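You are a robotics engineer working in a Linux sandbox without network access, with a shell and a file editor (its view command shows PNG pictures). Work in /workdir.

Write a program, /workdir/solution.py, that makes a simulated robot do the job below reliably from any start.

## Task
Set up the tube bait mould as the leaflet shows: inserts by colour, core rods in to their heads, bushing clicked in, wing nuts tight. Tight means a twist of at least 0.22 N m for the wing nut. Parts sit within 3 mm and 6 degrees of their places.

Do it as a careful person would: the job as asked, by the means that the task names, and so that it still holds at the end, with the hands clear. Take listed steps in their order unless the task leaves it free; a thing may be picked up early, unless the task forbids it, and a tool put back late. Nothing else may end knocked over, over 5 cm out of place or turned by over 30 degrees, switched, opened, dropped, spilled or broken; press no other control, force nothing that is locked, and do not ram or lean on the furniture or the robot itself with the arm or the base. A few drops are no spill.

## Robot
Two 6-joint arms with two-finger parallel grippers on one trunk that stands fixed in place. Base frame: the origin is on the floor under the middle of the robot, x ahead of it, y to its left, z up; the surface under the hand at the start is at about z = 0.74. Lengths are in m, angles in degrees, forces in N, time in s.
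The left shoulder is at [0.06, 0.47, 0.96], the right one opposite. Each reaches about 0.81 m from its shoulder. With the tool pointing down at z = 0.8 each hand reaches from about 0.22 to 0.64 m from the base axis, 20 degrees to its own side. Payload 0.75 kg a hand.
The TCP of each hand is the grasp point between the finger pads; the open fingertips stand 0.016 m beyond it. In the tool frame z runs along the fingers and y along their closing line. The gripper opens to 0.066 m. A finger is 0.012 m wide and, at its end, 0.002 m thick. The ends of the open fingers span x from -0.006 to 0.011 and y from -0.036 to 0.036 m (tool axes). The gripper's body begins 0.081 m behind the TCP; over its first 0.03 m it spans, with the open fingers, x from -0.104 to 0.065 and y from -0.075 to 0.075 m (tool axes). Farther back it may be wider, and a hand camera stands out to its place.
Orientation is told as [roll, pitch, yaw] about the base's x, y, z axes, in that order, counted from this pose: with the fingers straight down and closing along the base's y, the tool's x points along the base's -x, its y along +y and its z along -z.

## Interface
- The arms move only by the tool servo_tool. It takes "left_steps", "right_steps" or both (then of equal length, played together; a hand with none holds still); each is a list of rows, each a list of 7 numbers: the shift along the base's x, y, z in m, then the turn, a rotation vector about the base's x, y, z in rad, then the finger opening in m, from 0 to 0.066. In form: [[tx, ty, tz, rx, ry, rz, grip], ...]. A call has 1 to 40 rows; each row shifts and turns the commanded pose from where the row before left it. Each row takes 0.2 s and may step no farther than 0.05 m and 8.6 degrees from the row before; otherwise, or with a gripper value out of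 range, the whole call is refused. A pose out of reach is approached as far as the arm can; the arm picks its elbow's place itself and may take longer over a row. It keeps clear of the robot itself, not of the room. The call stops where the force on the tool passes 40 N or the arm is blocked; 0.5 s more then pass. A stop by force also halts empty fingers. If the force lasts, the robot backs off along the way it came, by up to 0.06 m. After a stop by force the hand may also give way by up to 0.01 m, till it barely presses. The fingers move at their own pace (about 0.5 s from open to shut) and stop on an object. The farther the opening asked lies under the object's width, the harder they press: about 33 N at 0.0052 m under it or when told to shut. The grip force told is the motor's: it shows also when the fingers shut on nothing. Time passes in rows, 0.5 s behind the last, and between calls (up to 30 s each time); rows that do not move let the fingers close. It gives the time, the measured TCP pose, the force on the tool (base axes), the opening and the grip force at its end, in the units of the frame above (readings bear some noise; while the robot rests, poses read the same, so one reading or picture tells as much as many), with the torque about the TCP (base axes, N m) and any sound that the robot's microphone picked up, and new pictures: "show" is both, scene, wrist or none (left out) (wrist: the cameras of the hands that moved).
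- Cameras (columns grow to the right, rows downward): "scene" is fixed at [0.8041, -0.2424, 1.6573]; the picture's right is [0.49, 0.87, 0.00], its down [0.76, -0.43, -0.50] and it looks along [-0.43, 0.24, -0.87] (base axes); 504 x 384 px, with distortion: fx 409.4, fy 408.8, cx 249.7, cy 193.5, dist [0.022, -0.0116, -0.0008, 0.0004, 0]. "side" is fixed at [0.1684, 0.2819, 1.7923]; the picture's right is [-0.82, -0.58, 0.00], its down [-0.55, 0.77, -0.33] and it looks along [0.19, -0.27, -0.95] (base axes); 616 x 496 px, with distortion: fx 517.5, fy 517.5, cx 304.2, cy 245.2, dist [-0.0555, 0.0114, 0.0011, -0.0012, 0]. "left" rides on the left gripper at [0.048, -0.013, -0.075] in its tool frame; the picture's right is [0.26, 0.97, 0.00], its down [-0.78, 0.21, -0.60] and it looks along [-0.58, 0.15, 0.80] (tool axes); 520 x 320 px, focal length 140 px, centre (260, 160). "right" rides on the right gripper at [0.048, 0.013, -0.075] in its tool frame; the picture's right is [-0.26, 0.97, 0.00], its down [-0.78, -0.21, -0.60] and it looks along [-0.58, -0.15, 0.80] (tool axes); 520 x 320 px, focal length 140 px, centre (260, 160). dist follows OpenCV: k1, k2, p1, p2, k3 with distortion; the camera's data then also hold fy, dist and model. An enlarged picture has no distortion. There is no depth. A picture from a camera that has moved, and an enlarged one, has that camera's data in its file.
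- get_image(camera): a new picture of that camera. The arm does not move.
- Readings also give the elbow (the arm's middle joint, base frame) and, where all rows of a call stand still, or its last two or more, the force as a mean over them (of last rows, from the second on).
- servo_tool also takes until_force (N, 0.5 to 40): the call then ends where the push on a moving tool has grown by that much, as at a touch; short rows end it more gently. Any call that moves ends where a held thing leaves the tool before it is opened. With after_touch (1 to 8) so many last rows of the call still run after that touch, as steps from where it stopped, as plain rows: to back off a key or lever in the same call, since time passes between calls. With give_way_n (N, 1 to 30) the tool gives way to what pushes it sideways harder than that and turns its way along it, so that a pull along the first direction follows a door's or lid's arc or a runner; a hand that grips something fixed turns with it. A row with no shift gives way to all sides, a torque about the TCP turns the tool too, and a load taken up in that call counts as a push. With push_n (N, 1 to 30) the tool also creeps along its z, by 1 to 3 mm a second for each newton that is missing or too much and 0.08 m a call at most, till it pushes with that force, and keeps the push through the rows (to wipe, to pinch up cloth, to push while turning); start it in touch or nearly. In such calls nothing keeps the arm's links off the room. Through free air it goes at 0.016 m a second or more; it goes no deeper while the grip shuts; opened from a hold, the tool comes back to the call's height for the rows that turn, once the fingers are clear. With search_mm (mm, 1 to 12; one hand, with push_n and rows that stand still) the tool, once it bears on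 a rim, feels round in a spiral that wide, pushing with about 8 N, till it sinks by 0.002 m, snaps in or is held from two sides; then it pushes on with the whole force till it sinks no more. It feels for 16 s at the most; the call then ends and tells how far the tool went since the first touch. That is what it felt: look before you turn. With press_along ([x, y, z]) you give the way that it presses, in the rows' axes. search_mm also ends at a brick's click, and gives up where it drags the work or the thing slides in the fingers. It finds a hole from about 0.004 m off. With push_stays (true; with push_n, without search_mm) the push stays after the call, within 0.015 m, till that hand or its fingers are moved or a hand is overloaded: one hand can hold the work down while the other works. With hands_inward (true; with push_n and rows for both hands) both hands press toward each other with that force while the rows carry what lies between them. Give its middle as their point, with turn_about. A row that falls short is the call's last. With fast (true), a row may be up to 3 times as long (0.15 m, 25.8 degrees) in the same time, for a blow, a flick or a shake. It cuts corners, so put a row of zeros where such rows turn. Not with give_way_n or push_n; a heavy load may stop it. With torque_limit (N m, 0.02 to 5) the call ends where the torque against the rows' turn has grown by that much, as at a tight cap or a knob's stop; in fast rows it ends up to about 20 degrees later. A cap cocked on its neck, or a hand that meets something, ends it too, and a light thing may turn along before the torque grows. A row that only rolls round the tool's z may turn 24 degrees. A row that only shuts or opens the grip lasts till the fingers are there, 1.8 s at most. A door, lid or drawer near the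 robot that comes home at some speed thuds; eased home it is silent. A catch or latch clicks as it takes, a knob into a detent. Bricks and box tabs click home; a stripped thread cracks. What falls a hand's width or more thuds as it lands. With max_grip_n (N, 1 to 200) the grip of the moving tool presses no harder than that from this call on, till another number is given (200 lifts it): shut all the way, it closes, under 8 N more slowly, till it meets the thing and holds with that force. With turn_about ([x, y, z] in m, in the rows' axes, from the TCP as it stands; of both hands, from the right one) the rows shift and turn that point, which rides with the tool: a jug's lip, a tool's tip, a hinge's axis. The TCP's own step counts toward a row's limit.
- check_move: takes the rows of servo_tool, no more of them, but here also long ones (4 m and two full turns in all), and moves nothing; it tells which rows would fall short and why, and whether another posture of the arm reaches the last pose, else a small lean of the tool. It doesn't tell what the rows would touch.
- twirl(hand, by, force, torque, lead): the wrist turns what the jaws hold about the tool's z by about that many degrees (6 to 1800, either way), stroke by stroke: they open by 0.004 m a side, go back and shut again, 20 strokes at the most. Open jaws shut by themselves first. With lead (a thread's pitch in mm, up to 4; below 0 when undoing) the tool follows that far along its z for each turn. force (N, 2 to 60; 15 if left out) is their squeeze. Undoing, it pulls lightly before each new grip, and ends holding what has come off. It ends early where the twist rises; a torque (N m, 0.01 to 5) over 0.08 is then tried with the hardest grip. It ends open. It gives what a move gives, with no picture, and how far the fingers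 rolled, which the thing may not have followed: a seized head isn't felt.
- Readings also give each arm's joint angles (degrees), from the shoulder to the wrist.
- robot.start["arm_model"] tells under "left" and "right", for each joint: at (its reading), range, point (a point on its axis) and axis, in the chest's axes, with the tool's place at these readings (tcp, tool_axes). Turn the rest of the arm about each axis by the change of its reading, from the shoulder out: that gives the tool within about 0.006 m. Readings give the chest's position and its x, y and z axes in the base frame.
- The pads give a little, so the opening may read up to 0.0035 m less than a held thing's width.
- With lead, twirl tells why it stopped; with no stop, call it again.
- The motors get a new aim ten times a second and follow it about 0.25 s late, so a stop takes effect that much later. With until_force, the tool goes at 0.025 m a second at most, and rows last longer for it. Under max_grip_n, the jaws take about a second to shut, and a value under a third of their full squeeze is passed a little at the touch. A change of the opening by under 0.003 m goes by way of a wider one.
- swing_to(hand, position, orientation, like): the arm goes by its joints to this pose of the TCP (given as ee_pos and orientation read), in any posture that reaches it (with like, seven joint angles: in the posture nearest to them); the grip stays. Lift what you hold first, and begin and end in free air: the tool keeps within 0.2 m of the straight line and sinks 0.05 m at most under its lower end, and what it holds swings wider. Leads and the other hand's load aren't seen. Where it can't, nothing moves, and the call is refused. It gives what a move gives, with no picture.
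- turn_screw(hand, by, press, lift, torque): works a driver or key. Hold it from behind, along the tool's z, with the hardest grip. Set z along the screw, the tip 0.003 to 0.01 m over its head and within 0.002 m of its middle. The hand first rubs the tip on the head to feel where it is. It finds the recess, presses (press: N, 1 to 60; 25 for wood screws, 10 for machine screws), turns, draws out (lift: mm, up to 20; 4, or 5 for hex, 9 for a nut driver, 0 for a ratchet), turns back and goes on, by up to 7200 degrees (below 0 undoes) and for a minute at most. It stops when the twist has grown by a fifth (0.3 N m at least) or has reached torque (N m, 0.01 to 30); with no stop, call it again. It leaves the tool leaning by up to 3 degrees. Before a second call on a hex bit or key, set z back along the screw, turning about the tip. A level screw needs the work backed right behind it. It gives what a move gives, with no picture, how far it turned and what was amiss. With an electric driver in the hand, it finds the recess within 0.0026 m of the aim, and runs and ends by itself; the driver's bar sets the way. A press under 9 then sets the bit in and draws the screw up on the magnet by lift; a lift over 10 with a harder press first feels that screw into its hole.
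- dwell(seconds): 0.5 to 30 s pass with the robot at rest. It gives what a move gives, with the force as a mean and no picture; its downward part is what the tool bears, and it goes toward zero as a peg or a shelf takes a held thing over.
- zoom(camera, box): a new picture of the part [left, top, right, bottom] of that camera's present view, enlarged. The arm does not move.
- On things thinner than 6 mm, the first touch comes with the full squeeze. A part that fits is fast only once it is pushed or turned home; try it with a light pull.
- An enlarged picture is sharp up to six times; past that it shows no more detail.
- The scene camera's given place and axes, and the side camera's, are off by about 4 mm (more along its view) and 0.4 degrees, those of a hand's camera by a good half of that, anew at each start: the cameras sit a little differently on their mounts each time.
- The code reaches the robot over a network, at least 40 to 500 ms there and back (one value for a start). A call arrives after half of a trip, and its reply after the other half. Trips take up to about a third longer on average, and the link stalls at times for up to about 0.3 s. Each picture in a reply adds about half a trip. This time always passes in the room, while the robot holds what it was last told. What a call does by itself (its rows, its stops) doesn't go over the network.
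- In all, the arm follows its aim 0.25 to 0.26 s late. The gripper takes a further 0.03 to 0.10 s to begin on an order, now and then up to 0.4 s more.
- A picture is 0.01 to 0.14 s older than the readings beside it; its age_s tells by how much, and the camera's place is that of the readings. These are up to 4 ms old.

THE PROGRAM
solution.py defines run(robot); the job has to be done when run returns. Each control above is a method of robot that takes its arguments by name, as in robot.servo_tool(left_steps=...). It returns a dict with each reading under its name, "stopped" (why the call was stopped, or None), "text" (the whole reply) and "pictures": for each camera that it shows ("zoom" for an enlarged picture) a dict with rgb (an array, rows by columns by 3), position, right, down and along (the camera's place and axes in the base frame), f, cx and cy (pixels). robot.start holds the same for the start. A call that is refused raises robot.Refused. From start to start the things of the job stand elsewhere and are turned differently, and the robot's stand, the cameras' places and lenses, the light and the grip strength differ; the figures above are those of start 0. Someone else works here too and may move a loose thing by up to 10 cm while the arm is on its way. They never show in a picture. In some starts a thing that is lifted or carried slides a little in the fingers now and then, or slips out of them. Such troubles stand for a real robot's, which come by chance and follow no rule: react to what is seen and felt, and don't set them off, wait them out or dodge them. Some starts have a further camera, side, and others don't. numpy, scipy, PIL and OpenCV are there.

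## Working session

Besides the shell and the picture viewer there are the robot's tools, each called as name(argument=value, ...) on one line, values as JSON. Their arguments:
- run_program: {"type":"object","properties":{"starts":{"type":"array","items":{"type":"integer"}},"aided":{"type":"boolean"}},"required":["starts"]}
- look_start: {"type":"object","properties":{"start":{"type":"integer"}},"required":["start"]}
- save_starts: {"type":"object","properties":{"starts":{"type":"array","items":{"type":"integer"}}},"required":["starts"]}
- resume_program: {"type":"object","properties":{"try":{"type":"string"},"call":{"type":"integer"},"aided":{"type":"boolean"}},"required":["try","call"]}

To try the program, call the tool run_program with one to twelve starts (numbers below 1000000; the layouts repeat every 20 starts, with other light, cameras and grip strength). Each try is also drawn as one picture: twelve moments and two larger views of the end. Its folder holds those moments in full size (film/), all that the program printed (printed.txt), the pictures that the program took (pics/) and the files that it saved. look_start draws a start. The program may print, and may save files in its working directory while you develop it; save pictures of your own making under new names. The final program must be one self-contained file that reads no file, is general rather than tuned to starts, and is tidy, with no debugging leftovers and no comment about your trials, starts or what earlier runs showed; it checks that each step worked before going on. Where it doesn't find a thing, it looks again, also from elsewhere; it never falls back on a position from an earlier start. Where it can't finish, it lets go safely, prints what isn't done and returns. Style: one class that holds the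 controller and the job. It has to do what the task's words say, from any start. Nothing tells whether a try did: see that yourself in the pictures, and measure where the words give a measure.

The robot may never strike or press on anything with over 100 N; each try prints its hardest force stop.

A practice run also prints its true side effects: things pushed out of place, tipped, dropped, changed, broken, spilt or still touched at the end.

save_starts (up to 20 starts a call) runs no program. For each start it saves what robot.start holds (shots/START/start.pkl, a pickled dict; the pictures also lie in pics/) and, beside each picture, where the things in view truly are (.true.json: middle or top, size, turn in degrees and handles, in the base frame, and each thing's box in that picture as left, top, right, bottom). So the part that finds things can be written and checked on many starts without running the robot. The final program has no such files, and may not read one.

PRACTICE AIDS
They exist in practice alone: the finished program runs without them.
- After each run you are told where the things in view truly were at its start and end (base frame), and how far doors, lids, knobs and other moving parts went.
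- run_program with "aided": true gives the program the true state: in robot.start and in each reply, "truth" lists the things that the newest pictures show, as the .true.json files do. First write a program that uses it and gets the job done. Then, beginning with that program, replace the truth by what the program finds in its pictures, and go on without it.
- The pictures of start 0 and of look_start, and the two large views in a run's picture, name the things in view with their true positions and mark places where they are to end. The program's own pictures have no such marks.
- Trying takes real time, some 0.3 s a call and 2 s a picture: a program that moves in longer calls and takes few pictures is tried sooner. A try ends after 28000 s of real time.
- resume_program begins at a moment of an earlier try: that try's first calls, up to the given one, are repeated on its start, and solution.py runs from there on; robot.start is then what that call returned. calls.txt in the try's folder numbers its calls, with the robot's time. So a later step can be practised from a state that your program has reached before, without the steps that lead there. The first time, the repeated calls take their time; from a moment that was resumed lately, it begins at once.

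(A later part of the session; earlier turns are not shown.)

```bash
cd /workdir; cat src/80_job.py; cat src/00_head.py; cat src/15_kinds.py
```

```text
    # ------------------------------------------------------------ the job

    def misfit(self, step):
        """The twist from a part's seat to where it is, in the mould's frame."""
        local = inverse(self.mould.pose) @ step.thing.pose
        seats = step.seat @ step.kind.fits
        miss = difference(local, seats[(seats[:, :3, :3] * local[:3, :3]).sum((1, 2)).argmax()])
        if len(step.kind.fits) > 2:
            miss[3:] -= step.seat[:3, 2] * (miss[3:] @ step.seat[:3, 2])
        return miss

    def shortfall(self, step):
        """How far a part stands proud of its seat, how far aside, and how much it is turned."""
        miss, inward = self.misfit(step), step.kind.inward
        return -miss[:3] @ inward, norm(np.cross(miss[:3], inward)), norm(miss[3:])

    def advance(self, step):
        """Does the one next thing that the step needs."""
        thing, kind = step.thing, step.kind
        if any(arm.load for arm in self.arms):
            move = self.plan(step)
            if move.place is None:
                self.seat(move.arm, step, move.turned)
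            else:
                self.lay_down(move.arm, move.place)
        elif not thing.sure:
            if not self.examine(thing):
                self.things = [other for other in self.things if other is not thing]
                self.find(step, middle_of(thing))
        else:
            proud, aside, tilt = self.shortfall(step)
            entered = aside < 2.5 * MM and tilt < 8 * DEG and proud < kind.entry + 3 * MM
            unsnapped = kind.name == "bushing" and "snap" not in self.sounds
            if entered and kind.threaded:
                self.tighten(step)
                self.tick_off(step)
            elif entered and kind.presses and step.presses < 3 and (proud > 1.2 * MM or unsnapped):
                self.press_home(step)
            elif entered and proud < 2.2 * MM and tilt < 4.5 * DEG:
                self.tick_off(step)
            else:
                thing.sure, step.presses, self.sounds = False, 0, ""
                self.pick(thing, self.plan(step))

    def tick_off(self, step):
        """From now on the part counts as a piece of the mould, and the lid as its landmark."""
        step.done, step.thing.local = True, inverse(self.mould.pose) @ step.thing.pose
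        if step.kind.large:
            step.thing.local, self.landmark = step.seat, step.thing
            self.place_mould(self.mould.pose)

    def review(self, steps):
        """Looks over parts that were seated earlier; any that is not plainly in its seat is taken up again."""
        points = np.array([middle_of(step.thing) for step in steps])
        arm = self.nearest_arm(points.mean(0))
        poses, sights, costs = self.viewpoints(arm, points.mean(0), (0.16, 0.2))
        costs += 10 * np.linalg.norm(sights - (0.2, 0, -1), axis=1)
        costs -= 20 * self.outlook(arm, poses, points, arm.width).mean(1)
        self.approach(arm, poses[cheapest(costs, "no place to look from")], points.mean(0))
        for step in steps:
            thing, shot = step.thing, self.look_at(arm, step.thing, 0.01)
            found = fit([shot], step.kind.shape, thing.pose, doubt(1.5, 0.7, 1.5, 1.5), coarse=8)
            if found.score < 0.45 or norm(found.twist[:3]) > 1.2 * MM:
                thing.sure, thing.local, step.done = False, None, False

    def recover(self):
        """Frees the hands after a mishap, and seeks the mould anew if it keeps being missed."""
        for arm in [arm for arm in self.arms if not arm.parked]:
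            if arm.load and arm.width < arm.load.width - 5 * MM:
                self.lose(arm)
            if not arm.load and arm.grip == 0:
                self.set_grip(arm, arm.width + 6 * MM)
            if self.headroom(arm)[0] < 0:
                (self.lift if arm.load else self.withdraw)(arm)
        if self.mould_misses >= 3 and not any(arm.weight for arm in self.arms):
            self.mould_misses = 0
            self.get_bearings()

    def get_bearings(self):
        self.find_mould()
        for arm in self.arms:
            if not arm.load and not self.calibrate(arm):
                raise RuntimeError(f"the {arm.name} arm does not get its bearings on the mould")

    def insist(self, action, is_done=None, patience=12):
        """Repeats an action until its aim is reached (or it runs through), recovering from what goes wrong."""
        self.mishaps, troubled = 0, False
        for _ in range(3 * patience):
            try:
                if troubled:
                    self.recover()
                    troubled = False
                action()
                if is_done is None or is_done():
                    return
            except (RuntimeError, self.robot.Refused) as trouble:
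                print(f"Trying again: {trouble}.")
                self.mishaps, troubled = self.mishaps + 1, not troubled
                if self.mishaps >= patience:
                    break
        raise LookupError("too much went wrong")

    def complete(self, steps):
        for step in steps:
            if not step.done:
                self.insist(lambda: self.advance(step), lambda: step.done)

    def stand_down(self):
        """Lays down what is still in a hand, on a free spot or else right below, and takes both hands clear."""
        for step in self.steps:
            for arm in self.arms:
                if step.thing and arm.load is step.thing and self.mishaps < 2:
                    step.thing.tries = 2
                    self.advance(step)
                elif step.thing and arm.load is step.thing:
                    tool, relief = self.tool(arm), self.relief(0, arm.load)
                    gap = self.gaps(tool[None], arm.width, [relief], self.hand_and_load(arm)).item()
                    self.glide(arm, shifted(tool, -max(gap, 0) * Z), 4 * MM, free=False)
                    self.release(arm, FINGER_PLAY)
                    self.withdraw(arm)
        for arm in self.arms:
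            self.park(arm)

    def set_up(self):
        self.insist(self.get_bearings, patience=4)
        self.insist(self.take_stock, patience=4)
        stages = {"core rod": ("guide pin", "insert", "core rod"), "washer": ("core rod",), "wing nut": ()}
        for last, visible in stages.items():
            steps = self.steps[:max(k for k, step in enumerate(self.steps) if step.kind.name == last) + 1]
            self.complete(steps)
            if visible:
                self.insist(lambda: self.review([step for step in steps if step.kind.name in visible]))
                self.complete(steps)

    def run(self):
        for task in (self.set_up, lambda: self.insist(self.stand_down, patience=5)):
            try:
                task()
            except LookupError as trouble:
                print(f"Giving up: {trouble}.")
        missing = [step.kind.name for step in self.steps if not step.done]
        print(f"Not done: {', '.join(missing)}." if missing else "The mould is set up.")


def run(robot):
    MouldSetter(robot).run()
"""Sets up the tube bait mould: pins, inserts, core rods, lid, bushing, washers, wing nuts.

Every thing is located by fitting its edge model to camera pictures. The same fits calibrate
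the arms against the mould, and a grasp planner chooses hands, leans and regrasps.
"""
from types import SimpleNamespace as Record

import cv2
import numpy as np
from numpy.lib.stride_tricks import sliding_window_view
from scipy.ndimage import maximum_filter1d
from scipy.spatial import ConvexHull
from scipy.spatial.transform import Rotation

MM = 0.001
DEG = np.pi / 180
X, Y, Z = np.eye(3)
HANDS = ("left", "right")
TOOL_DOWN = np.diag([-1.0, 1.0, -1.0])
FULL_OPEN = 0.066
FINGER_PLAY = 0.009
TABLE_LEVEL = 0.74
MAT_TINT = np.array([-0.1, 0.06])
SPANNER_POINT, SPANNER_OPENING, SPANNER_ROLL = np.array([0.001, 0, 0.015]), 0.023, 160 * DEG
NUT_TIGHT, TIGHT_TWIST = 0.0178, 0.4


# ---------------------------------------------------------------- rigid motions

def norm(v):
    return float(np.linalg.norm(v))


def unit(v):
    return v / (np.linalg.norm(v, axis=-1, keepdims=True) + 1e-12)


def turn(vector):
    return cv2.Rodrigues(np.asarray(vector, float))[0]


def about(axis, angles):
    """Rotation matrices about the x (0), y (1) or z (2) axis."""
    i, j = (axis + 1) % 3, (axis + 2) % 3
    matrices = np.zeros(np.shape(angles) + (3, 3))
    matrices[..., axis, axis] = 1
    matrices[..., i, i] = matrices[..., j, j] = np.cos(angles)
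    matrices[..., j, i], matrices[..., i, j] = np.sin(angles), -np.sin(angles)
    return matrices


def turn_vector(matrix):
    return Rotation.from_matrix(matrix).as_rotvec()


def frame(place=(0, 0, 0), axes=np.eye(3)):
    pose = np.zeros(np.broadcast_shapes(np.shape(place)[:-1], np.shape(axes)[:-2]) + (4, 4))
    pose[..., :3, :3], pose[..., :3, 3], pose[..., 3, 3] = axes, place, 1
    return pose


def inverse(pose):
    return np.linalg.inv(pose)


def carry(pose, points):
    return np.asarray(points) @ pose[:3, :3].T + pose[:3, 3]


def shifted(pose, shift):
    return frame(pose[..., :3, 3] + shift, pose[..., :3, :3])


def twisted(pose, twist, centre=None):
    """The pose shifted by twist[:3] and turned by twist[3:] about a centre (its own origin by default)."""
    centre = pose[:3, 3] if centre is None else centre
    spin = turn(twist[3:])
    return frame(centre + spin @ (pose[:3, 3] - centre) + twist[:3], spin @ pose[:3, :3])


def difference(target, pose):
    return np.r_[target[:3, 3] - pose[:3, 3], turn_vector(target[:3, :3] @ pose[:3, :3].T)]


def swing(start, end):
    """The shortest rotation that takes one direction to another."""
    axis = np.cross(start, end)
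    if norm(axis) < 1e-9:
        axis = np.cross(start, [0.36, 0.48, 0.8])
    return turn(unit(axis) * np.arctan2(norm(np.cross(start, end)), start @ end))


def angle(first, second):
    return float(np.arccos(np.clip(unit(first) @ unit(second), -1, 1)))


def heading(direction):
    return float(np.arctan2(direction[1], direction[0]))


def spread(*deviations):
    return np.diag(np.square(deviations))


def doubt(across, height, tilt, yaw):
    """The covariance of a pose, from deviations in mm and degrees."""
    return spread(across * MM, across * MM, height * MM, tilt * DEG, tilt * DEG, yaw * DEG)


def lattice(*axes):
    return np.stack(np.meshgrid(*axes, indexing="ij"), -1).reshape(-1, len(axes)).astype(float)


def cheapest(costs, complaint):
    """The index of the least cost; it is an error if all are infinite."""
    if not np.isfinite(np.min(costs, initial=np.inf)):
        raise RuntimeError(complaint)
    return np.unravel_index(costs.argmin(), costs.shape)


def spins(count):
    return frame(axes=about(2, np.arange(count) * 2 * np.pi / count))


def tool_axes(yaw, lean=0.0):
    """Fingers down, turned by yaw, their tips leaning away from the hand's camera."""
    return about(2, yaw) @ TOOL_DOWN @ about(1, -np.asarray(lean))



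# ---------------------------------------------------------------- kinds of parts

def grips(point, width, depth=13, cost=0.0, yaws=(0,), leans=range(0, 360, 10)):
    """Ways to pinch a part at a point (mm): tool poses in its frame, its width there, and what each way costs."""
    axes = tool_axes(np.array(yaws)[:, None] * DEG, np.array(leans) * DEG).reshape(-1, 3, 3)
    return Record(poses=frame((np.array(point) - axes @ (1, 0, depth)) * MM, axes),
                  widths=np.full(len(axes), width * MM), costs=np.full(len(axes), cost))


def presses(top, opening):
    """Ways to set the fingertips' lower corners on the top of a part."""
    leans = np.arange(-40, 41, 10)
    axes = tool_axes(0, leans * DEG)
    corners = np.c_[1 + 6 * np.sign(leans), 0 * leans, np.full(len(leans), 16)]
    return Record(poses=frame((top * Z - np.einsum("nab,nb->na", axes, corners)) * MM, axes),
                  widths=np.full(len(axes), opening * MM))


def resting(model, ups, count):
    """Poses of a model on a floor through the origin, with each of the directions up and turned count ways."""
    axes = (spins(count)[None, :, :3, :3] @ np.array([swing(unit(up), Z) for up in ups])[:, None]).reshape(-1, 3, 3)
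    return frame(np.c_[-(axes @ model.middle)[:, :2], -(axes[:, 2] @ model.corners.T).min(1)], axes)


def distinct(poses, symmetries, apart):
    """Leaves out the poses that look like an earlier one to within an angle."""
    flat, kept = poses[:, :3, :3].reshape(-1, 9), np.ones(len(poses), bool)
    for k, pose in enumerate(poses):
        if kept[k]:
            alike = (pose @ symmetries)[:, :3, :3].reshape(-1, 9) @ flat[k + 1:].T
            kept[k + 1:] &= alike.max(0) < 1 + 2 * np.cos(apart)
    return poses[kept]


def kind_of(name, model, ups, symmetries, holds=(), entry=0, course=((0, 0),), lay_ups=None, **more):
    """What is known of a kind of part.

    ups: the directions that point up when it rests, the usual one first. lay_ups: those with which it may be let go,
    if they differ. entry: the height above its seat (mm) at which it meets the rim. course: the places that it passes
    in the fingers, each as a shift along (mm) and a turn about (degrees) its own z from the seat.
    """
    dense = np.vstack([symmetries, symmetries @ spins(48)[1]]) if len(symmetries) > 2 else symmetries
    rests, layings = ([distinct(resting(model, [up], 48), dense, 2 * DEG) for up in directions]
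                      for directions in (ups, lay_ups or ups))
    kind = Record(name=name, shape=model, ups=unit(np.array(ups)), symmetries=symmetries, fits=symmetries,
                  rests=rests, layings=[poses[::max(1, len(poses) // 12)] for poses in layings], entry=entry * MM,
                  course=[frame(shift * MM * Z, about(2, yaw * DEG)) for shift, yaw in course],
                  points=np.vstack([skin(body, max(0.005, model.radius / 8)) for body in model.bodies]),
                  slack=max(MM, 0.05 * model.radius), large=model.radius > 0.06, weight=0.0,
                  inward=-Z, presses=None, grey=True, threaded=False)
    all_ups = lattice(*[range(-3, 4)] * 3)
    kind.tumbles = distinct(resting(model, [Z] if kind.large else all_ups[np.abs(all_ups).max(1) == 3], 30),
                            symmetries, 9 * DEG)
    kind.core = model.middle + 0.6 * (kind.points - model.middle)
    if holds:
        kind.grips = Record(**{key: np.concatenate([vars(way)[key] for way in holds]) for key in vars(holds[0])})
    vars(kind).update(more)
    return kind


def part_kinds():
    round_, halves = spins(24), spins(2)
    either_end = np.vstack([round_, round_ @ frame(axes=about(0, np.pi))])
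    kinds = [
        kind_of("mould", mould_shape(), [Z], spins(1)),
        kind_of("guide pin", pin_shape(), [Z, X], either_end,
                [grips((0, 0, 9), 12, 12, leans=range(0, 360, 5)), grips((0, 0, 3), 12, 13, 0.5),
                 grips((0, 0, 5), 12, 15.5, 1.5)], entry=14, course=[(6, 0)], presses=presses(15, 0)),
        kind_of("insert", insert_shape(), [Z, Y, -Z, X], halves,
                [grips((0, 0, 4.5), 19.7), grips((0, 0, 0), 19.7, 13, 0.5), grips((0, 0, -1), 25.7, 12, 1, [90])],
                entry=9.7, course=[(5, 0)], presses=presses(7.5, 12), grey=False),
        kind_of("core rod", rod_shape(), [X - 0.055 * Z, X], round_,
                [grips((0, 0, -10), 14.3), grips((0, 0, -10), 14.3, 14.5, 0.7)], entry=4, course=[(-4, 0), (0, 0)],
                inward=X, presses=grips((0, 0, -25), 0, leans=(60, 75, 90, 105, 120))),
        kind_of("lid", lid_shape(), [Z], spins(1),
                [grips((*KNOB, 31), 27.6, 8, 0, range(0, 360, 15), range(-30, 36, 5))], entry=25, weight=6.5),
        kind_of("bushing", bushing_shape(), [Z, -Z, X], round_,
                [grips((0, 0, 8), 25, 12), grips((0, 0, 5), 25, 12, 0.5)], entry=11, course=[(4, 0)],
                presses=presses(12, 19), grey=False),
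        kind_of("washer", washer_shape(), [Z], either_end,
                [grips((0, 0, 0), 23.9), grips((0, 0, 1), 23.9, 15, 1.5)], entry=12.5, course=[(7, 0)]),
        kind_of("wing nut", nut_shape(), [Z, Y, Y - 0.53 * Z], halves,
                [grips((0, 0, 6), 16.9, 12), grips((0, 0, 14), 41, 14.5, 3, [90]),
                 grips((0, 0, 15), 40, 9, 6, [70, 110])], course=[(0, 0), (0, -22), (0, -45)],
                lay_ups=[Z, Z + 0.65 * Y, Y - 0.53 * Z], fits=round_, grey=False, threaded=True)]
    return {kind.name: kind for kind in kinds}


def leaflet(kinds):
    """The leaflet's steps in their order, each with its seat in the mould's frame."""
    rows = [k * POCKET_PITCH for k in range(2, -3, -1)]
    seats = ([("guide pin", (*at, 1)) for at in PIN_HOLES] + [("insert", (POCKET_X, y, -2)) for y in rows]
             + [("core rod", (-50, y, 0)) for y in rows] + [("lid", (0, 0, 0)), ("bushing", (*SPRUE, LID_HEIGHT))]
             + [("washer", (*at, LID_HEIGHT + 2.5)) for at in STUDS]
             + [("wing nut", (*at, STUD_HEIGHT)) for at in STUDS])
    return [Record(kind=kinds[name], seat=frame(np.array(place) * MM, about(1, np.pi / 2 * (name == "core rod"))),
                   tints=[], thing=None, presses=0, done=False) for name, place in seats]


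def levelled(kind, pose):
    """The pose set exactly on the nearest of the part's resting sides, if it nearly is on one."""
    ups = (kind.ups @ (pose @ kind.symmetries)[:, :3, :3].swapaxes(1, 2)).reshape(-1, 3)
    up = ups[ups[:, 2].argmax()]
    if angle(up, Z) > 6 * DEG:
        return pose
    return twisted(pose, np.r_[0, 0, 0, turn_vector(swing(up, Z))], carry(pose, kind.shape.middle))


def off_colour(kind, tint):
    """What it counts against a fit that the part there is coloured but should be grey, or the other way round."""
    return 0.12 * (norm(tint) > 0.3 if kind.grey else norm(tint) < 0.2)


def middle_of(thing):
    return carry(thing.pose, thing.kind.shape.middle)


def best_apart(things, distance):
    """The things by falling score, without those that have a better one of their kind that near."""
    kept = {}
    for thing in sorted(things, key=lambda thing: -thing.score):
        middle, others = middle_of(thing)[:2], kept.setdefault(thing.kind.name, [])
        if all(norm(middle - place) > distance for place, _ in others):
            others.append((middle, thing))
    return sorted((thing for others in kept.values() for _, thing in others), key=lambda thing: -thing.score)


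CELL = 0.08
CORNERS = lattice((-0.5, 0.5), (-0.5, 0.5), [0])
GROUND = np.stack(np.meshgrid(np.arange(0.2, 0.75, 0.004), np.arange(-0.55, 0.65, 0.004), indexing="ij"), -1)
```

```bash
cd /workdir; cat src/30_arm.py src/40_motion.py; cat dev/exp.py
```

```text
# ---------------------------------------------------------------- arms

JOINT_AXES = (2, 1, 1, 2, 1, 2)
JOINT_LIMITS = {"left": np.array([[-110, -70, 23, -150, 13, -168], [4, 66, 165, 150, 120, 168]]) * DEG,
                "right": np.array([[-4, -70, 23, -150, 13, -168], [110, 66, 165, 150, 120, 168]]) * DEG}
SHOULDER_STRENGTH = 15.0
DEAD_BAND = np.array([0.12, 0.82, 0.35, 0.15, 0.2, 0.15]) * DEG
TREMOR = np.array([0.08, 0.14, 0.15, 0.17, 0.2, 0.2]) * DEG


def read_tool(reply, hand):
    axes = Rotation.from_euler("xyz", reply[f"{hand}_orientation"], degrees=True).as_matrix()
    return frame(reply[f"{hand}_ee_pos"], axes @ TOOL_DOWN)


def make_arm(start, hand):
    """An arm as a chain that stands upright when all its joints are at zero."""
    model = start["arm_model"][hand]
    points, axes = np.array(model["point"]), np.array(model["axis"])
    shoulder, elbow, wrist = points[[1, 3, 5]]
    upper = turn(-axes[0] * model["at"][0] * DEG) @ turn(-axes[1] * model["at"][1] * DEG) @ (elbow - shoulder)
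    links = np.array([0 * Z, upper * (1, 0, 1), norm(wrist - elbow) * Z, 0 * Z, 0 * Z, norm(model["tcp"] - wrist) * Z])
    view = make_shot(start["pictures"][hand])
    arm = Record(name=hand, shoulder=shoulder + start["chest position"], links=links, view=view,
                 camera=inverse(read_tool(start, hand)) @ view.pose, grip=FULL_OPEN, width=FULL_OPEN, load=None,
                 slot=slice(15 * HANDS.index(hand), 15 * HANDS.index(hand) + 15), direction=np.zeros(6),
                 weight=0.0, fix=frame(), astray=True, parked=False, cast=np.zeros(2))
    arm.q = solve(arm, read_tool(start, hand))
    arm.aim = arm.q
    arm.lead = np.c_[np.zeros(6), DEAD_BAND, np.array([0, -1.6, -1.2, 0, 0, 0]) * DEG, np.full(6, -0.3 * DEG)]
    arm.lead_doubt = np.array([spread(0.3 * DEG, 0.3 * band, DEG, 0.3 * DEG) for band in DEAD_BAND])
    return arm


def forward(arm, q):
    """The tool's pose, and each joint's place and axis, for one or many sets of joint angles."""
    axes, place, places, directions = np.eye(3), np.broadcast_to(arm.shoulder, q[..., :3].shape), [], []
    for k, axis in enumerate(JOINT_AXES):
        axes = axes @ about(axis, q[..., k])
        places.append(place)
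        directions.append(axes[..., axis])
        place = place + axes @ arm.links[k]
    return frame(place, axes), np.stack(places, -2), np.stack(directions, -2)


def solve(arm, poses):
    """Joint angles with the elbow up; out of reach the elbow comes out straight."""
    x, y, z = np.moveaxis(poses[..., :3, 3] - arm.links[5, 2] * poses[..., :3, 2] - arm.shoulder, -1, 0)
    upper, fore, crank = norm(arm.links[1]), norm(arm.links[2]), np.arctan2(arm.links[1, 0], arm.links[1, 2])
    bend = np.arccos(np.clip((x * x + y * y + z * z - upper ** 2 - fore ** 2) / (2 * upper * fore), -1, 1))
    slope = np.arctan2(np.hypot(x, y), z) - np.arctan2(fore * np.sin(bend), upper + fore * np.cos(bend))
    waist = np.arctan2(y, x)
    rest = about(1, -slope - bend) @ about(2, -waist) @ poses[..., :3, :3]
    return np.stack([waist, slope - crank, bend + crank, np.arctan2(rest[..., 1, 2], rest[..., 0, 2]),
                     np.arccos(np.clip(rest[..., 2, 2], -1, 1)), np.arctan2(rest[..., 2, 1], -rest[..., 2, 0])], -1)


def strain(arm, q):
    """How awkward postures are: it grows near the joints' limits and is infinite past them.

    The waist is kept from turning outwards, where a wall may stand.
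    """
    low, high = JOINT_LIMITS[arm.name]
    room = np.minimum(q - low, high - q) / (np.array([6, 10, 35, 70, 25, 25]) * DEG)
    return np.where((room < 0).any(-1), np.inf, np.clip(1 - room, 0, 1) ** 2 @ (1, 1, 2.5, 1, 1, 1))


def overloaded(arm, q):
    """Whether the shoulder, bearing elbow, wrist and tool, can only hold or lower in these postures."""
    tool, places, _ = forward(arm, q)
    points = np.stack([places[..., 2, :], places[..., 5, :], tool[..., :3, 3]], -2)
    levers = np.linalg.norm((points - arm.shoulder)[..., :2], axis=-1)
    return levers @ (10.8, 11.6, 4.7 + arm.weight) > SHOULDER_STRENGTH


def within_strength(arm, before, q):
    """The next posture; where the shoulder cannot lift, the tool keeps farther out instead."""
    if q[1] >= before[1] or not overloaded(arm, before):
        return q
    options = solve(arm, shifted(forward(arm, q)[0], np.outer(np.arange(0, 0.15, 2 * MM), about(2, q[0])[:, 0])))
    return np.array([np.interp(before[1], options[:, 1], angles) for angles in options.T])


def lead_terms(arm, q, direction):
    """What the motors' aim must lead each joint by: a constant, its friction, the arm's weight and the load's."""
    tool, places, axes = forward(arm, q)
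    weight = (tool[:3, 3] + places[5]) / 2
    return np.c_[np.ones(6), direction, np.cross(axes, weight - places) @ -Z,
                 np.cross(axes, tool[:3, 3] - places) @ -Z * arm.weight]


def learn_lead(arm, moved):
    """A Kalman step for each joint that has just slid freely, or that stuck although it should have."""
    terms = lead_terms(arm, arm.q, arm.direction)
    surprise = arm.aim - arm.q - (arm.lead * terms).sum(1)
    telling = (np.abs(arm.direction) == 1) & ((moved * arm.direction > 0.1 * DEG) | (surprise * arm.direction > 0))
    arm.lead_doubt[:, 0, 0] += (0.25 * TREMOR) ** 2 + (0.003 * np.minimum(np.abs(moved).max(), 1)) ** 2
    shared = np.einsum("jab,jb->ja", arm.lead_doubt, terms)
    gain = shared * (telling / ((shared * terms).sum(1) + TREMOR ** 2))[:, None]
    arm.lead += gain * surprise[:, None]
    arm.lead_doubt -= gain[:, :, None] * shared[:, None]


def above(pose, height):
    """A tool pose raised square to the fingers' closing line, so that they clear what lies between them."""
    return shifted(pose, height * unit(Z - pose[:3, 1] * pose[2, 1]))


def blend(start, end, step=0.012, turn_step=4 * DEG):
    """Poses along the straight way from one pose to another, slowing towards the end."""
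    twist = difference(end, start)
    count = int(1.5 * max(norm(twist[:3]) / step, norm(twist[3:]) / turn_step)) + 1
    return np.array([twisted(start, twist * share) for share in np.sin(np.arange(1, count + 1) / count * np.pi / 2)])


class MouldSetter:
    """The controller of both arms, and the job."""

    def __init__(self, robot):
        self.robot, self.reply, self.sounds = robot, robot.start, ""
        self.arms = [make_arm(robot.start, hand) for hand in HANDS]
        self.errors, self.doubt = np.zeros(34), np.zeros((34, 34))
        self.fingers = [finger_shape(side) for side in (-1, 1)]
        self.hand, self.rough_hand = hand_points(4 * MM), hand_points(12 * MM)
        self.kinds = part_kinds()
        self.steps = leaflet(self.kinds)
        self.mould = self.landmark = Record(kind=self.kinds["mould"], pose=None, local=frame())
        self.things = []
        self.mat_level, self.mat = TABLE_LEVEL + MAT_HEIGHT * MM, None
        self.bare = np.zeros(GROUND.shape[:2], np.uint8)
        self.sighted, self.mishaps, self.mould_misses = [], 0, 0
        self.random = np.random.default_rng(0)

    # ------------------------------------------------------------ where the hands truly are

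    def tool(self, arm, q=None):
        errors = self.errors[arm.slot]
        return arm.fix @ shifted(forward(arm, (arm.q if q is None else q) + errors[:6])[0], errors[12:])

    def joints(self, arm, poses):
        errors = self.errors[arm.slot]
        return solve(arm, shifted(inverse(arm.fix) @ poses, -errors[12:])) - errors[:6]

    def mount(self, arm):
        return twisted(arm.camera, self.errors[arm.slot][6:12])

    def forget(self, arm):
        """Starts the estimate of an arm's errors anew: joint offsets, the camera's mount, the shoulder's place."""
        self.errors[arm.slot] = self.doubt[arm.slot] = self.doubt[:, arm.slot] = 0
        self.doubt[arm.slot, arm.slot] = spread(*[DEG] * 3, *[3 * DEG] * 3, *[2.5 * MM] * 3, *[0.25 * DEG] * 3,
                                                *[3 * MM] * 3)
        arm.fix = frame()

    # ------------------------------------------------------------ moving

    def listen(self, reply):
        self.sounds += "".join(row for row in reply["text"].splitlines() if row.startswith("heard"))
        return reply

    def take(self, reply):
        self.reply = self.listen(reply)
        for arm in self.arms:
            arm.q, arm.width = solve(arm, read_tool(reply, arm.name)), reply[f"{arm.name}_width"]
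            if arm.load:
                arm.load.pose = self.tool(arm) @ arm.load.held

    def drive(self, arm, path, free=True, **options):
        """Follows joint angles row by row, with the aim leading by friction and sag. Gives why it stopped."""
        start = before = arm.q
        aims = [arm.aim]
        for wish in path:
            q = within_strength(arm, before, wish) if free else wish
            urge = np.r_[q[0], wish[1], q[2:]] - before
            arm.direction = np.clip(arm.direction + urge / (0.04 * DEG), -1, 1)
            aims.append(q + (arm.lead * lead_terms(arm, q, arm.direction)).sum(1))
            before = q
        poses = forward(arm, np.array(aims))[0]
        rows = []
        for last, pose in zip(poses, poses[1:]):
            step = difference(pose, last)
            count = int(max(norm(step[:3]) / 0.049, norm(step[3:]) / (8.5 * DEG))) + 1
            rows += [[*map(float, step / count), float(arm.grip)]] * count
        arm.aim, arm.parked = aims[-1], False
        for first in range(0, len(rows), 40):
            self.take(self.robot.servo_tool(**{f"{arm.name}_steps": rows[first:first + 40]}, **options))
            if self.reply["stopped"] or "out of reach" in self.reply["text"]:
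                self.relax(arm)
                arm.astray = True
                return self.reply["stopped"] or "out of reach"
        if free and not arm.astray:
            learn_lead(arm, arm.q - start)
        return None

    def relax(self, arm):
        """Notes the aim at which each joint is in the middle of its friction."""
        arm.direction = np.zeros(6)
        arm.aim = arm.q + (arm.lead * lead_terms(arm, arm.q, arm.direction)).sum(1)

    def renew_aim(self, arm):
        """In free air: gives the commanded pose a known value again, as is needed after a stop."""
        self.relax(arm)
        pose = forward(arm, arm.aim)[0]
        angles = Rotation.from_matrix(pose[:3, :3] @ TOOL_DOWN).as_euler("xyz", degrees=True)
        self.take(self.robot.swing_to(hand=arm.name, position=pose[:3, 3].tolist(), orientation=angles.tolist()))
        arm.astray = False

    def follow(self, arm, poses, free=True):
        """Drives through tool poses; a stop or a lost part is an error."""
        stopped = self.drive(arm, self.joints(arm, poses), free)
        if arm.load and arm.width < 2 * MM:
            raise RuntimeError(f"the {self.lose(arm).kind.name} left the fingers")
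        if stopped:
            raise RuntimeError(f"the {arm.name} arm stopped: {stopped}")

    def glide(self, arm, pose, step=0.012, free=True):
        self.follow(arm, blend(self.tool(arm), pose, step), free)

    def settle(self, arm, pose, tolerance, tries=3):
        """Glides to a pose, and again while the soft joints leave the tool off it. Gives what is left."""
        for _ in range(tries):
            self.glide(arm, pose, 0.008)
            miss = difference(pose, self.tool(arm))[:3]
            if norm(miss * (1, 1, 0.4)) < tolerance:
                break
        return miss

    def set_grip(self, arm, width):
        """Moves the fingers while the arm stays put."""
        before = arm.aim
        self.relax(arm)
        step = difference(forward(arm, arm.aim)[0], forward(arm, before)[0])
        rows = [[*map(float, step / 2), arm.grip]] * 2 + [[0.0] * 6 + [float(np.clip(width, 0, FULL_OPEN))]]
        arm.grip = rows[-1][-1]
        self.take(self.robot.servo_tool(**{f"{arm.name}_steps": rows}))

    def unload(self, arm):
        thing, arm.load, arm.weight = arm.load, None, 0.0
        thing.sure = False
        return thing

    def lose(self, arm):
        """Notes that the load has fallen to whatever lies below."""
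        thing = self.unload(arm)
        middle = middle_of(thing)
        ground = self.mould.pose[2, 3] if self.near_mould(middle) else self.mat_level
        thing.pose = shifted(thing.pose, min(0, ground + 0.008 - middle[2]) * Z)
        return thing

    def withdraw(self, arm, height=0.035):
        self.glide(arm, above(self.tool(arm), height), 0.01, free=False)

    def travel(self, arm, pose, opening=None):
        """Goes to a pose by the joints, raised wherever the hand or its load would come near something."""
        for other in self.arms:
            if other is not arm and not other.parked:
                self.park(other)
        if opening is not None:
            arm.grip = float(opening)
        self.fly(arm, pose)

    def park(self, arm):
        self.fly(arm, frame((0.3, arm.shoulder[1], 1.0), tool_axes(0)))
        arm.parked = True

    def headroom(self, arm, poses=None):
        """The height of the hand and its load above all that stands near them, now or at some tool poses."""
        relief = self.relief(0.02, arm.load, lowest=self.mat_level + 0.03)
        return self.gaps(self.tool(arm)[None] if poses is None else poses, max(arm.width, arm.grip), [relief],
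                         self.hand_and_load(arm))[0]

    def fly(self, arm, pose):
        arm.fix = frame()
        if arm.astray:
            lift = 0.01 - self.headroom(arm)[0]
            if lift > 0.003:
                self.glide(arm, shifted(self.tool(arm), min(lift, 0.08) * Z), free=False)
            self.renew_aim(arm)
        start, change = self.tool(arm), self.joints(arm, pose) - arm.q
        marks = self.tool(arm, arm.q + np.linspace(0, 1, 11)[:, None] * change)
        length = np.abs([difference(b, a) for a, b in zip(marks, marks[1:])]).sum(0)
        count = int(1.5 * max(norm(length[:3]) / 0.04, norm(length[3:]) / (8 * DEG))) + 3
        way = self.tool(arm, arm.q + (1 - np.cos(np.linspace(0, np.pi, count)))[:, None] / 2 * change)
        needed = way[:, 2, 3] + 0.01 - self.headroom(arm, way)
        way[:, 2, 3] = np.maximum(way[:, 2, 3], np.minimum(maximum_filter1d(needed, 5), way[:, 2, 3] + 0.1))
        self.follow(arm, np.vstack([blend(start, way[0], 0.02), way[1:-1], blend(way[-1], pose, 0.015)]))

"""Runs the program with logging, overlays and checkpoints."""
from harness import *
import core
def instrument(J,R):
    p=R.p; truth={}; os.makedirs('o',exist_ok=True)
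    def pic(tag,shots,model,pose):
        try: Image.fromarray(np.hstack([overlay(s,[(model,pose)],crop=200,dot=12) for s in shots])).save(f'o/{R.n:04d}_{tag}.jpg',quality=88)
        except Exception as e: p('pic failed',e)
    def wrap(name,after=None,before=None):
        f=getattr(J,name)
        def g(*a,**k):
            b=before(*a,**k) if before else None
            r=f(*a,**k)
            if after: after(r,b,*a,**k)
            return r
        setattr(J,name,g)
    shots=[]; last={}
    def looked(r,b,*a,**k): shots.append(r); del shots[:-4]; last['look']=r
    wrap('look',looked); mine=[]
    def looked_at(r,b,*a,**k): mine.append(r); del mine[:-2]
    wrap('look_at',looked_at)
    for nm in('match','agree','fit'):
        def mk(nm,f):
            def g(*a,**k):
                r=f(*a,**k); last[nm]=r; last.setdefault(nm+'s',[]).append(r); del last[nm+'s'][:-40]; return r
            return g
        setattr(core,nm,mk(nm,getattr(core,nm)))
    def short(k): return k.name.split()[-1]
    def desc(T): return f'cam {np.arcsin(-T[2,0])/DEG:.0f} yaw {heading(-T[:3,0])/DEG:.0f} tilt {np.arcsin(T[2,1])/DEG:.0f}'
    def ex0(t): last['agrees']=[]; return t.pose.copy(),t.score
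    def ex(r,b,t):
        A=last['agrees']; best=min(A,key=lambda f:abs(f.score-t.score))
        p('examine',short(t.kind),r,f'{b[1]:.2f}>{A[0].score:.2f}>{t.score:.2f} n{len(A)}',mm(middle_of(t)),'moved',mm(middle_of(t)-carry(b[0],t.kind.shape.middle)),'z',t.pose[:3,2].round(2),'tint',np.round(t.tint,2))
        pic('ex_'+short(t.kind),mine,t.kind.shape,t.pose if r else best.pose)
    wrap('examine',ex,ex0)
    def sm(r,b,arm,c):
        f=last['match']
        if r is None or r.surprise>2.5*MM or f.score<.6: p('   mould',arm.name,None if r is None else mm(r.surprise),f'{f.score:.2f}',f.count,mm(J.mould.pose[:3,3]),round(heading(J.mould.pose[:3,0])/DEG,2))
        if r is None: Image.fromarray(overlay(last['look'],[(J.landmark.kind.shape,J.mould.pose)],k=1,dot=8)).save(f'o/{R.n:04d}_mould.jpg')
    wrap('see_mould',sm)
    wrap('calibrate',lambda r,b,arm:p('calibrated',arm.name,r,(J.errors[arm.slot][:6]/DEG).round(1),mm(J.mould.pose[:3,3])))
    def sl0(arm): last['fits']=[]; return arm.load.held.copy()
    def sl(r,b,arm):
        p('   load',[round(f.score,2) for f in last['fits']],tw(difference(arm.load.held,b)),'w',mm(arm.width)); pic('load_'+short(arm.load.kind),mine[-1:],arm.load.kind.shape,arm.load.pose)
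    wrap('see_load',sl,sl0)
    def pk0(t,m): p('PICK',short(t.kind),m.arm.name,mm(middle_of(t)),desc(t.pose@m.hold))
    wrap('pick',None,pk0)
    def st(r,b,arm,pose,tol,tries=3):
        if last.get('match') is not last.get('shown') and not arm.load and last['match'].count<400: last['shown']=f=last['match']; p('   match',f'{f.score:.2f}',tw(f.twist))
        if norm(r)>tol*1.5: p('   settle left',mm(difference(pose,J.tool(arm))[:3]),'calls',R.n-b)
    wrap('settle',st,lambda *a:R.n)
    wrap('lay_down',None,lambda arm,place:p('LAY',arm.name,mm(place[:3,3]),desc(place@inverse(arm.load.held))))
    wrap('seat',None,lambda arm,s,t:p('SEAT',arm.name,desc(J.mould.pose@s.seat@t@inverse(arm.load.held))))
    sink=J.sink
    def sink2(arm,goal):
        f=J.follow; o=[mm(J.tool(arm)[:3,3]-goal[:3,3]).tolist()]
        def f2(a,poses,free=True): f(a,poses,free); o.append((len(poses),*mm(J.tool(arm)[:3,3]-goal[:3,3]).tolist()))
        J.follow=f2
        try: sink(arm,goal)
        finally: J.follow=f; p('   sink',*o)
    J.sink=sink2
    wrap('press_home',lambda r,b,s:p('   pressed',J.sounds),lambda s:p('PRESS',short(s.kind)))
    wrap('misfit',lambda r,b,s:p('   misfit',tw(r)))
    def sw(r,b,arm,s): p('   wings',round(heading(s.thing.pose[:3,0])/DEG%180),mm(carry(inverse(J.mould.pose),s.thing.pose[:3,3])),round(max(f.score for f in last['fits'][-12:]),2)); pic('wings',shots[-1:],s.kind.shape,s.thing.pose)
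    wrap('see_wings',sw)
    wrap('roll',lambda r,b,arm,start,angles,**k:p('   roll',round(angles[-1]/DEG),round(r[0]/DEG),'q6',round(arm.q[5]/DEG),'tq',round(J.twist(arm),2),(r[1] or'')[:40]) if angles[-1]>0 else None)
    wrap('approach',lambda r,b,arm,pose,*a,**k:p('   approach count',last['match'].count,'calls',R.n-b) if R.n-b>2 or last['match'].count<80 else None,lambda *a,**k:R.n)
    wrap('comes_up',lambda r,b,arm,pull:p('   pull',mm(pull),r,'w',mm(arm.width)) if not r or pull<.007 else None)
    wrap('recover',None,lambda:p('RECOVER'))
    wrap('overlook',lambda r,b,c,f,s:p('overlook',r[0].name,r[1].sum(),'of',len(c),'cpu',round(time.process_time())))
    wrap('review',lambda r,b,S:p('REVIEW',[int(s.done) for s in S],[round(f.score,2) for f in last['fits'][-len(S):]],[float(mm(norm(f.twist[:3]))) for f in last['fits'][-len(S):]]))
    def save():
        for k in J.kinds.values(): k.shape.templates.clear()
        for a in J.arms: a.view.maps={}
        pickle.dump({k:v for k,v in vars(J).items() if k!='robot' and not callable(v)},open(f'ck_{R.n}.pkl','wb')); p('CHECKPOINT',R.last['clock'],'cpu',round(time.process_time()),time.strftime('%H:%M:%S'))
    wrap('take_stock',lambda r,b:(p('mat',mm(J.mat).tolist()),save()))
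    wrap('advance',lambda r,b,s:(p('DONE',J.steps.index(s) if 0 else [x is s for x in J.steps].index(True),short(s.kind)),save()) if s.done else None)
    core.print=lambda *a:(p('PRINT',*a),print(*a))
def restore(J,f):
    d=pickle.load(open(f,'rb')); K=J.kinds
    for k in('kinds','fingers','hand','rough_hand'): d.pop(k)
    fresh=J.steps; vars(J).update(d)
    for t in J.things+J.steps: t.kind=K[t.kind.name]
    for s,n in zip(J.steps,fresh):
        for k,v in vars(n).items(): vars(s).setdefault(k,v)
def run(robot):
    cfg=json.load(open('/workdir/dev/cfg.json')); n0=0; ck=None
    if robot.start['clock']>0: ck=cfg[str(start_number())]; n0=int(ck.rsplit('_',1)[1][:-4])
    R=Proxy(robot,n0)
    if ck:
        R.start=pickle.load(open(os.path.dirname(ck)+'/start.pkl','rb'))
    pickle.dump(R.start,open('start.pkl','wb'))
    J=MouldSetter(R)
    if ck:
        restore(J,ck); J.take(robot.start)
        for a in J.arms:
            if np.abs(a.aim-a.q).max()>4*DEG: a.astray,a.parked=True,False; a.grip=min(FULL_OPEN,a.width); J.relax(a)
        if 'lost' in cfg: t=J.steps[cfg['lost'][0]].thing; t.pose=frame(cfg['lost'][1]); t.sure=False
    instrument(J,R)
    if ck:
        for nm in('get_bearings','take_stock'):
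            def mk(nm,f): setattr(J,nm,lambda:setattr(J,nm,f))
            mk(nm,getattr(J,nm))
    skip=cfg.get('skip',{}).get(str(start_number()),[]); complete,review=J.complete,J.review
    def complete2(steps):
        for s in steps:
            if s.kind.name in skip: continue
            try: complete([s])
            except LookupError as e:
                R.p('GAVE UP STEP',repr(e),traceback.format_exc() if type(e) is not LookupError else '')
                if not cfg.get('go_on'): raise
                J.insist(J.stand_down,patience=4); s.done=True
    def review2(steps):
        steps=[s for s in steps if s.done and s.thing.local is not None]
        if steps: review(steps)
    J.complete,J.review=complete2,review2
    if cfg.get('nut_test'): J.set_up=lambda:nut_test(J,R,cfg['nut_test'])
    try: J.run()
    except BaseException: R.p(traceback.format_exc()); raise
    R.p('END',R.last['clock'],'cpu',round(time.process_time()),time.strftime('%H:%M:%S'))

def nut_test(J,R,N):
    J.insist(J.get_bearings,patience=4); J.insist(J.take_stock,patience=4); rng=np.random.default_rng(start_number())
    step=J.steps[17]; seat=J.seat; K=step.kind
    def drop(arm,*a):
        places,prices=J.layings(K); P=places[rng.integers(len(places))][:3,3]
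        T=frame(np.r_[P[:2],J.mat_level+.05],tool_axes(rng.uniform(-1,1)+(-.7 if arm.name=='left' else .7),rng.uniform(35,55)*DEG))
        R.p('DROP',mm(T[:3,3])); J.travel(arm,T); t=J.lose(arm); J.set_grip(arm,.06); J.withdraw(arm); dropped.append(1)
    J.seat=drop
    for i in range(N):
        dropped=[]
        try: J.insist(lambda:J.advance(step),lambda:dropped)
        except LookupError as e: R.p('GAVE UP',e); break
    J.seat=seat; J.tighten=lambda s:None; sink=J.sink; n=[0]
    def sink2(arm,goal):
        n[0]+=1
        if n[0]==1: R.p('OFFSET'); J.glide(arm,shifted(goal,np.array([0.004,0,0.004]))); J.glide(arm,shifted(goal,np.array([0.004,0,0.0]))); pose=J.mould.pose; J.mould.pose=shifted(pose,.004*X); fix.append(pose)
        else: sink(arm,goal)
    fix=[]; J.sink=sink2; recover=J.recover
    def rec():
        if fix: J.mould.pose=fix.pop()
        recover()
    J.recover=rec
    J.complete(J.steps[16:])
```

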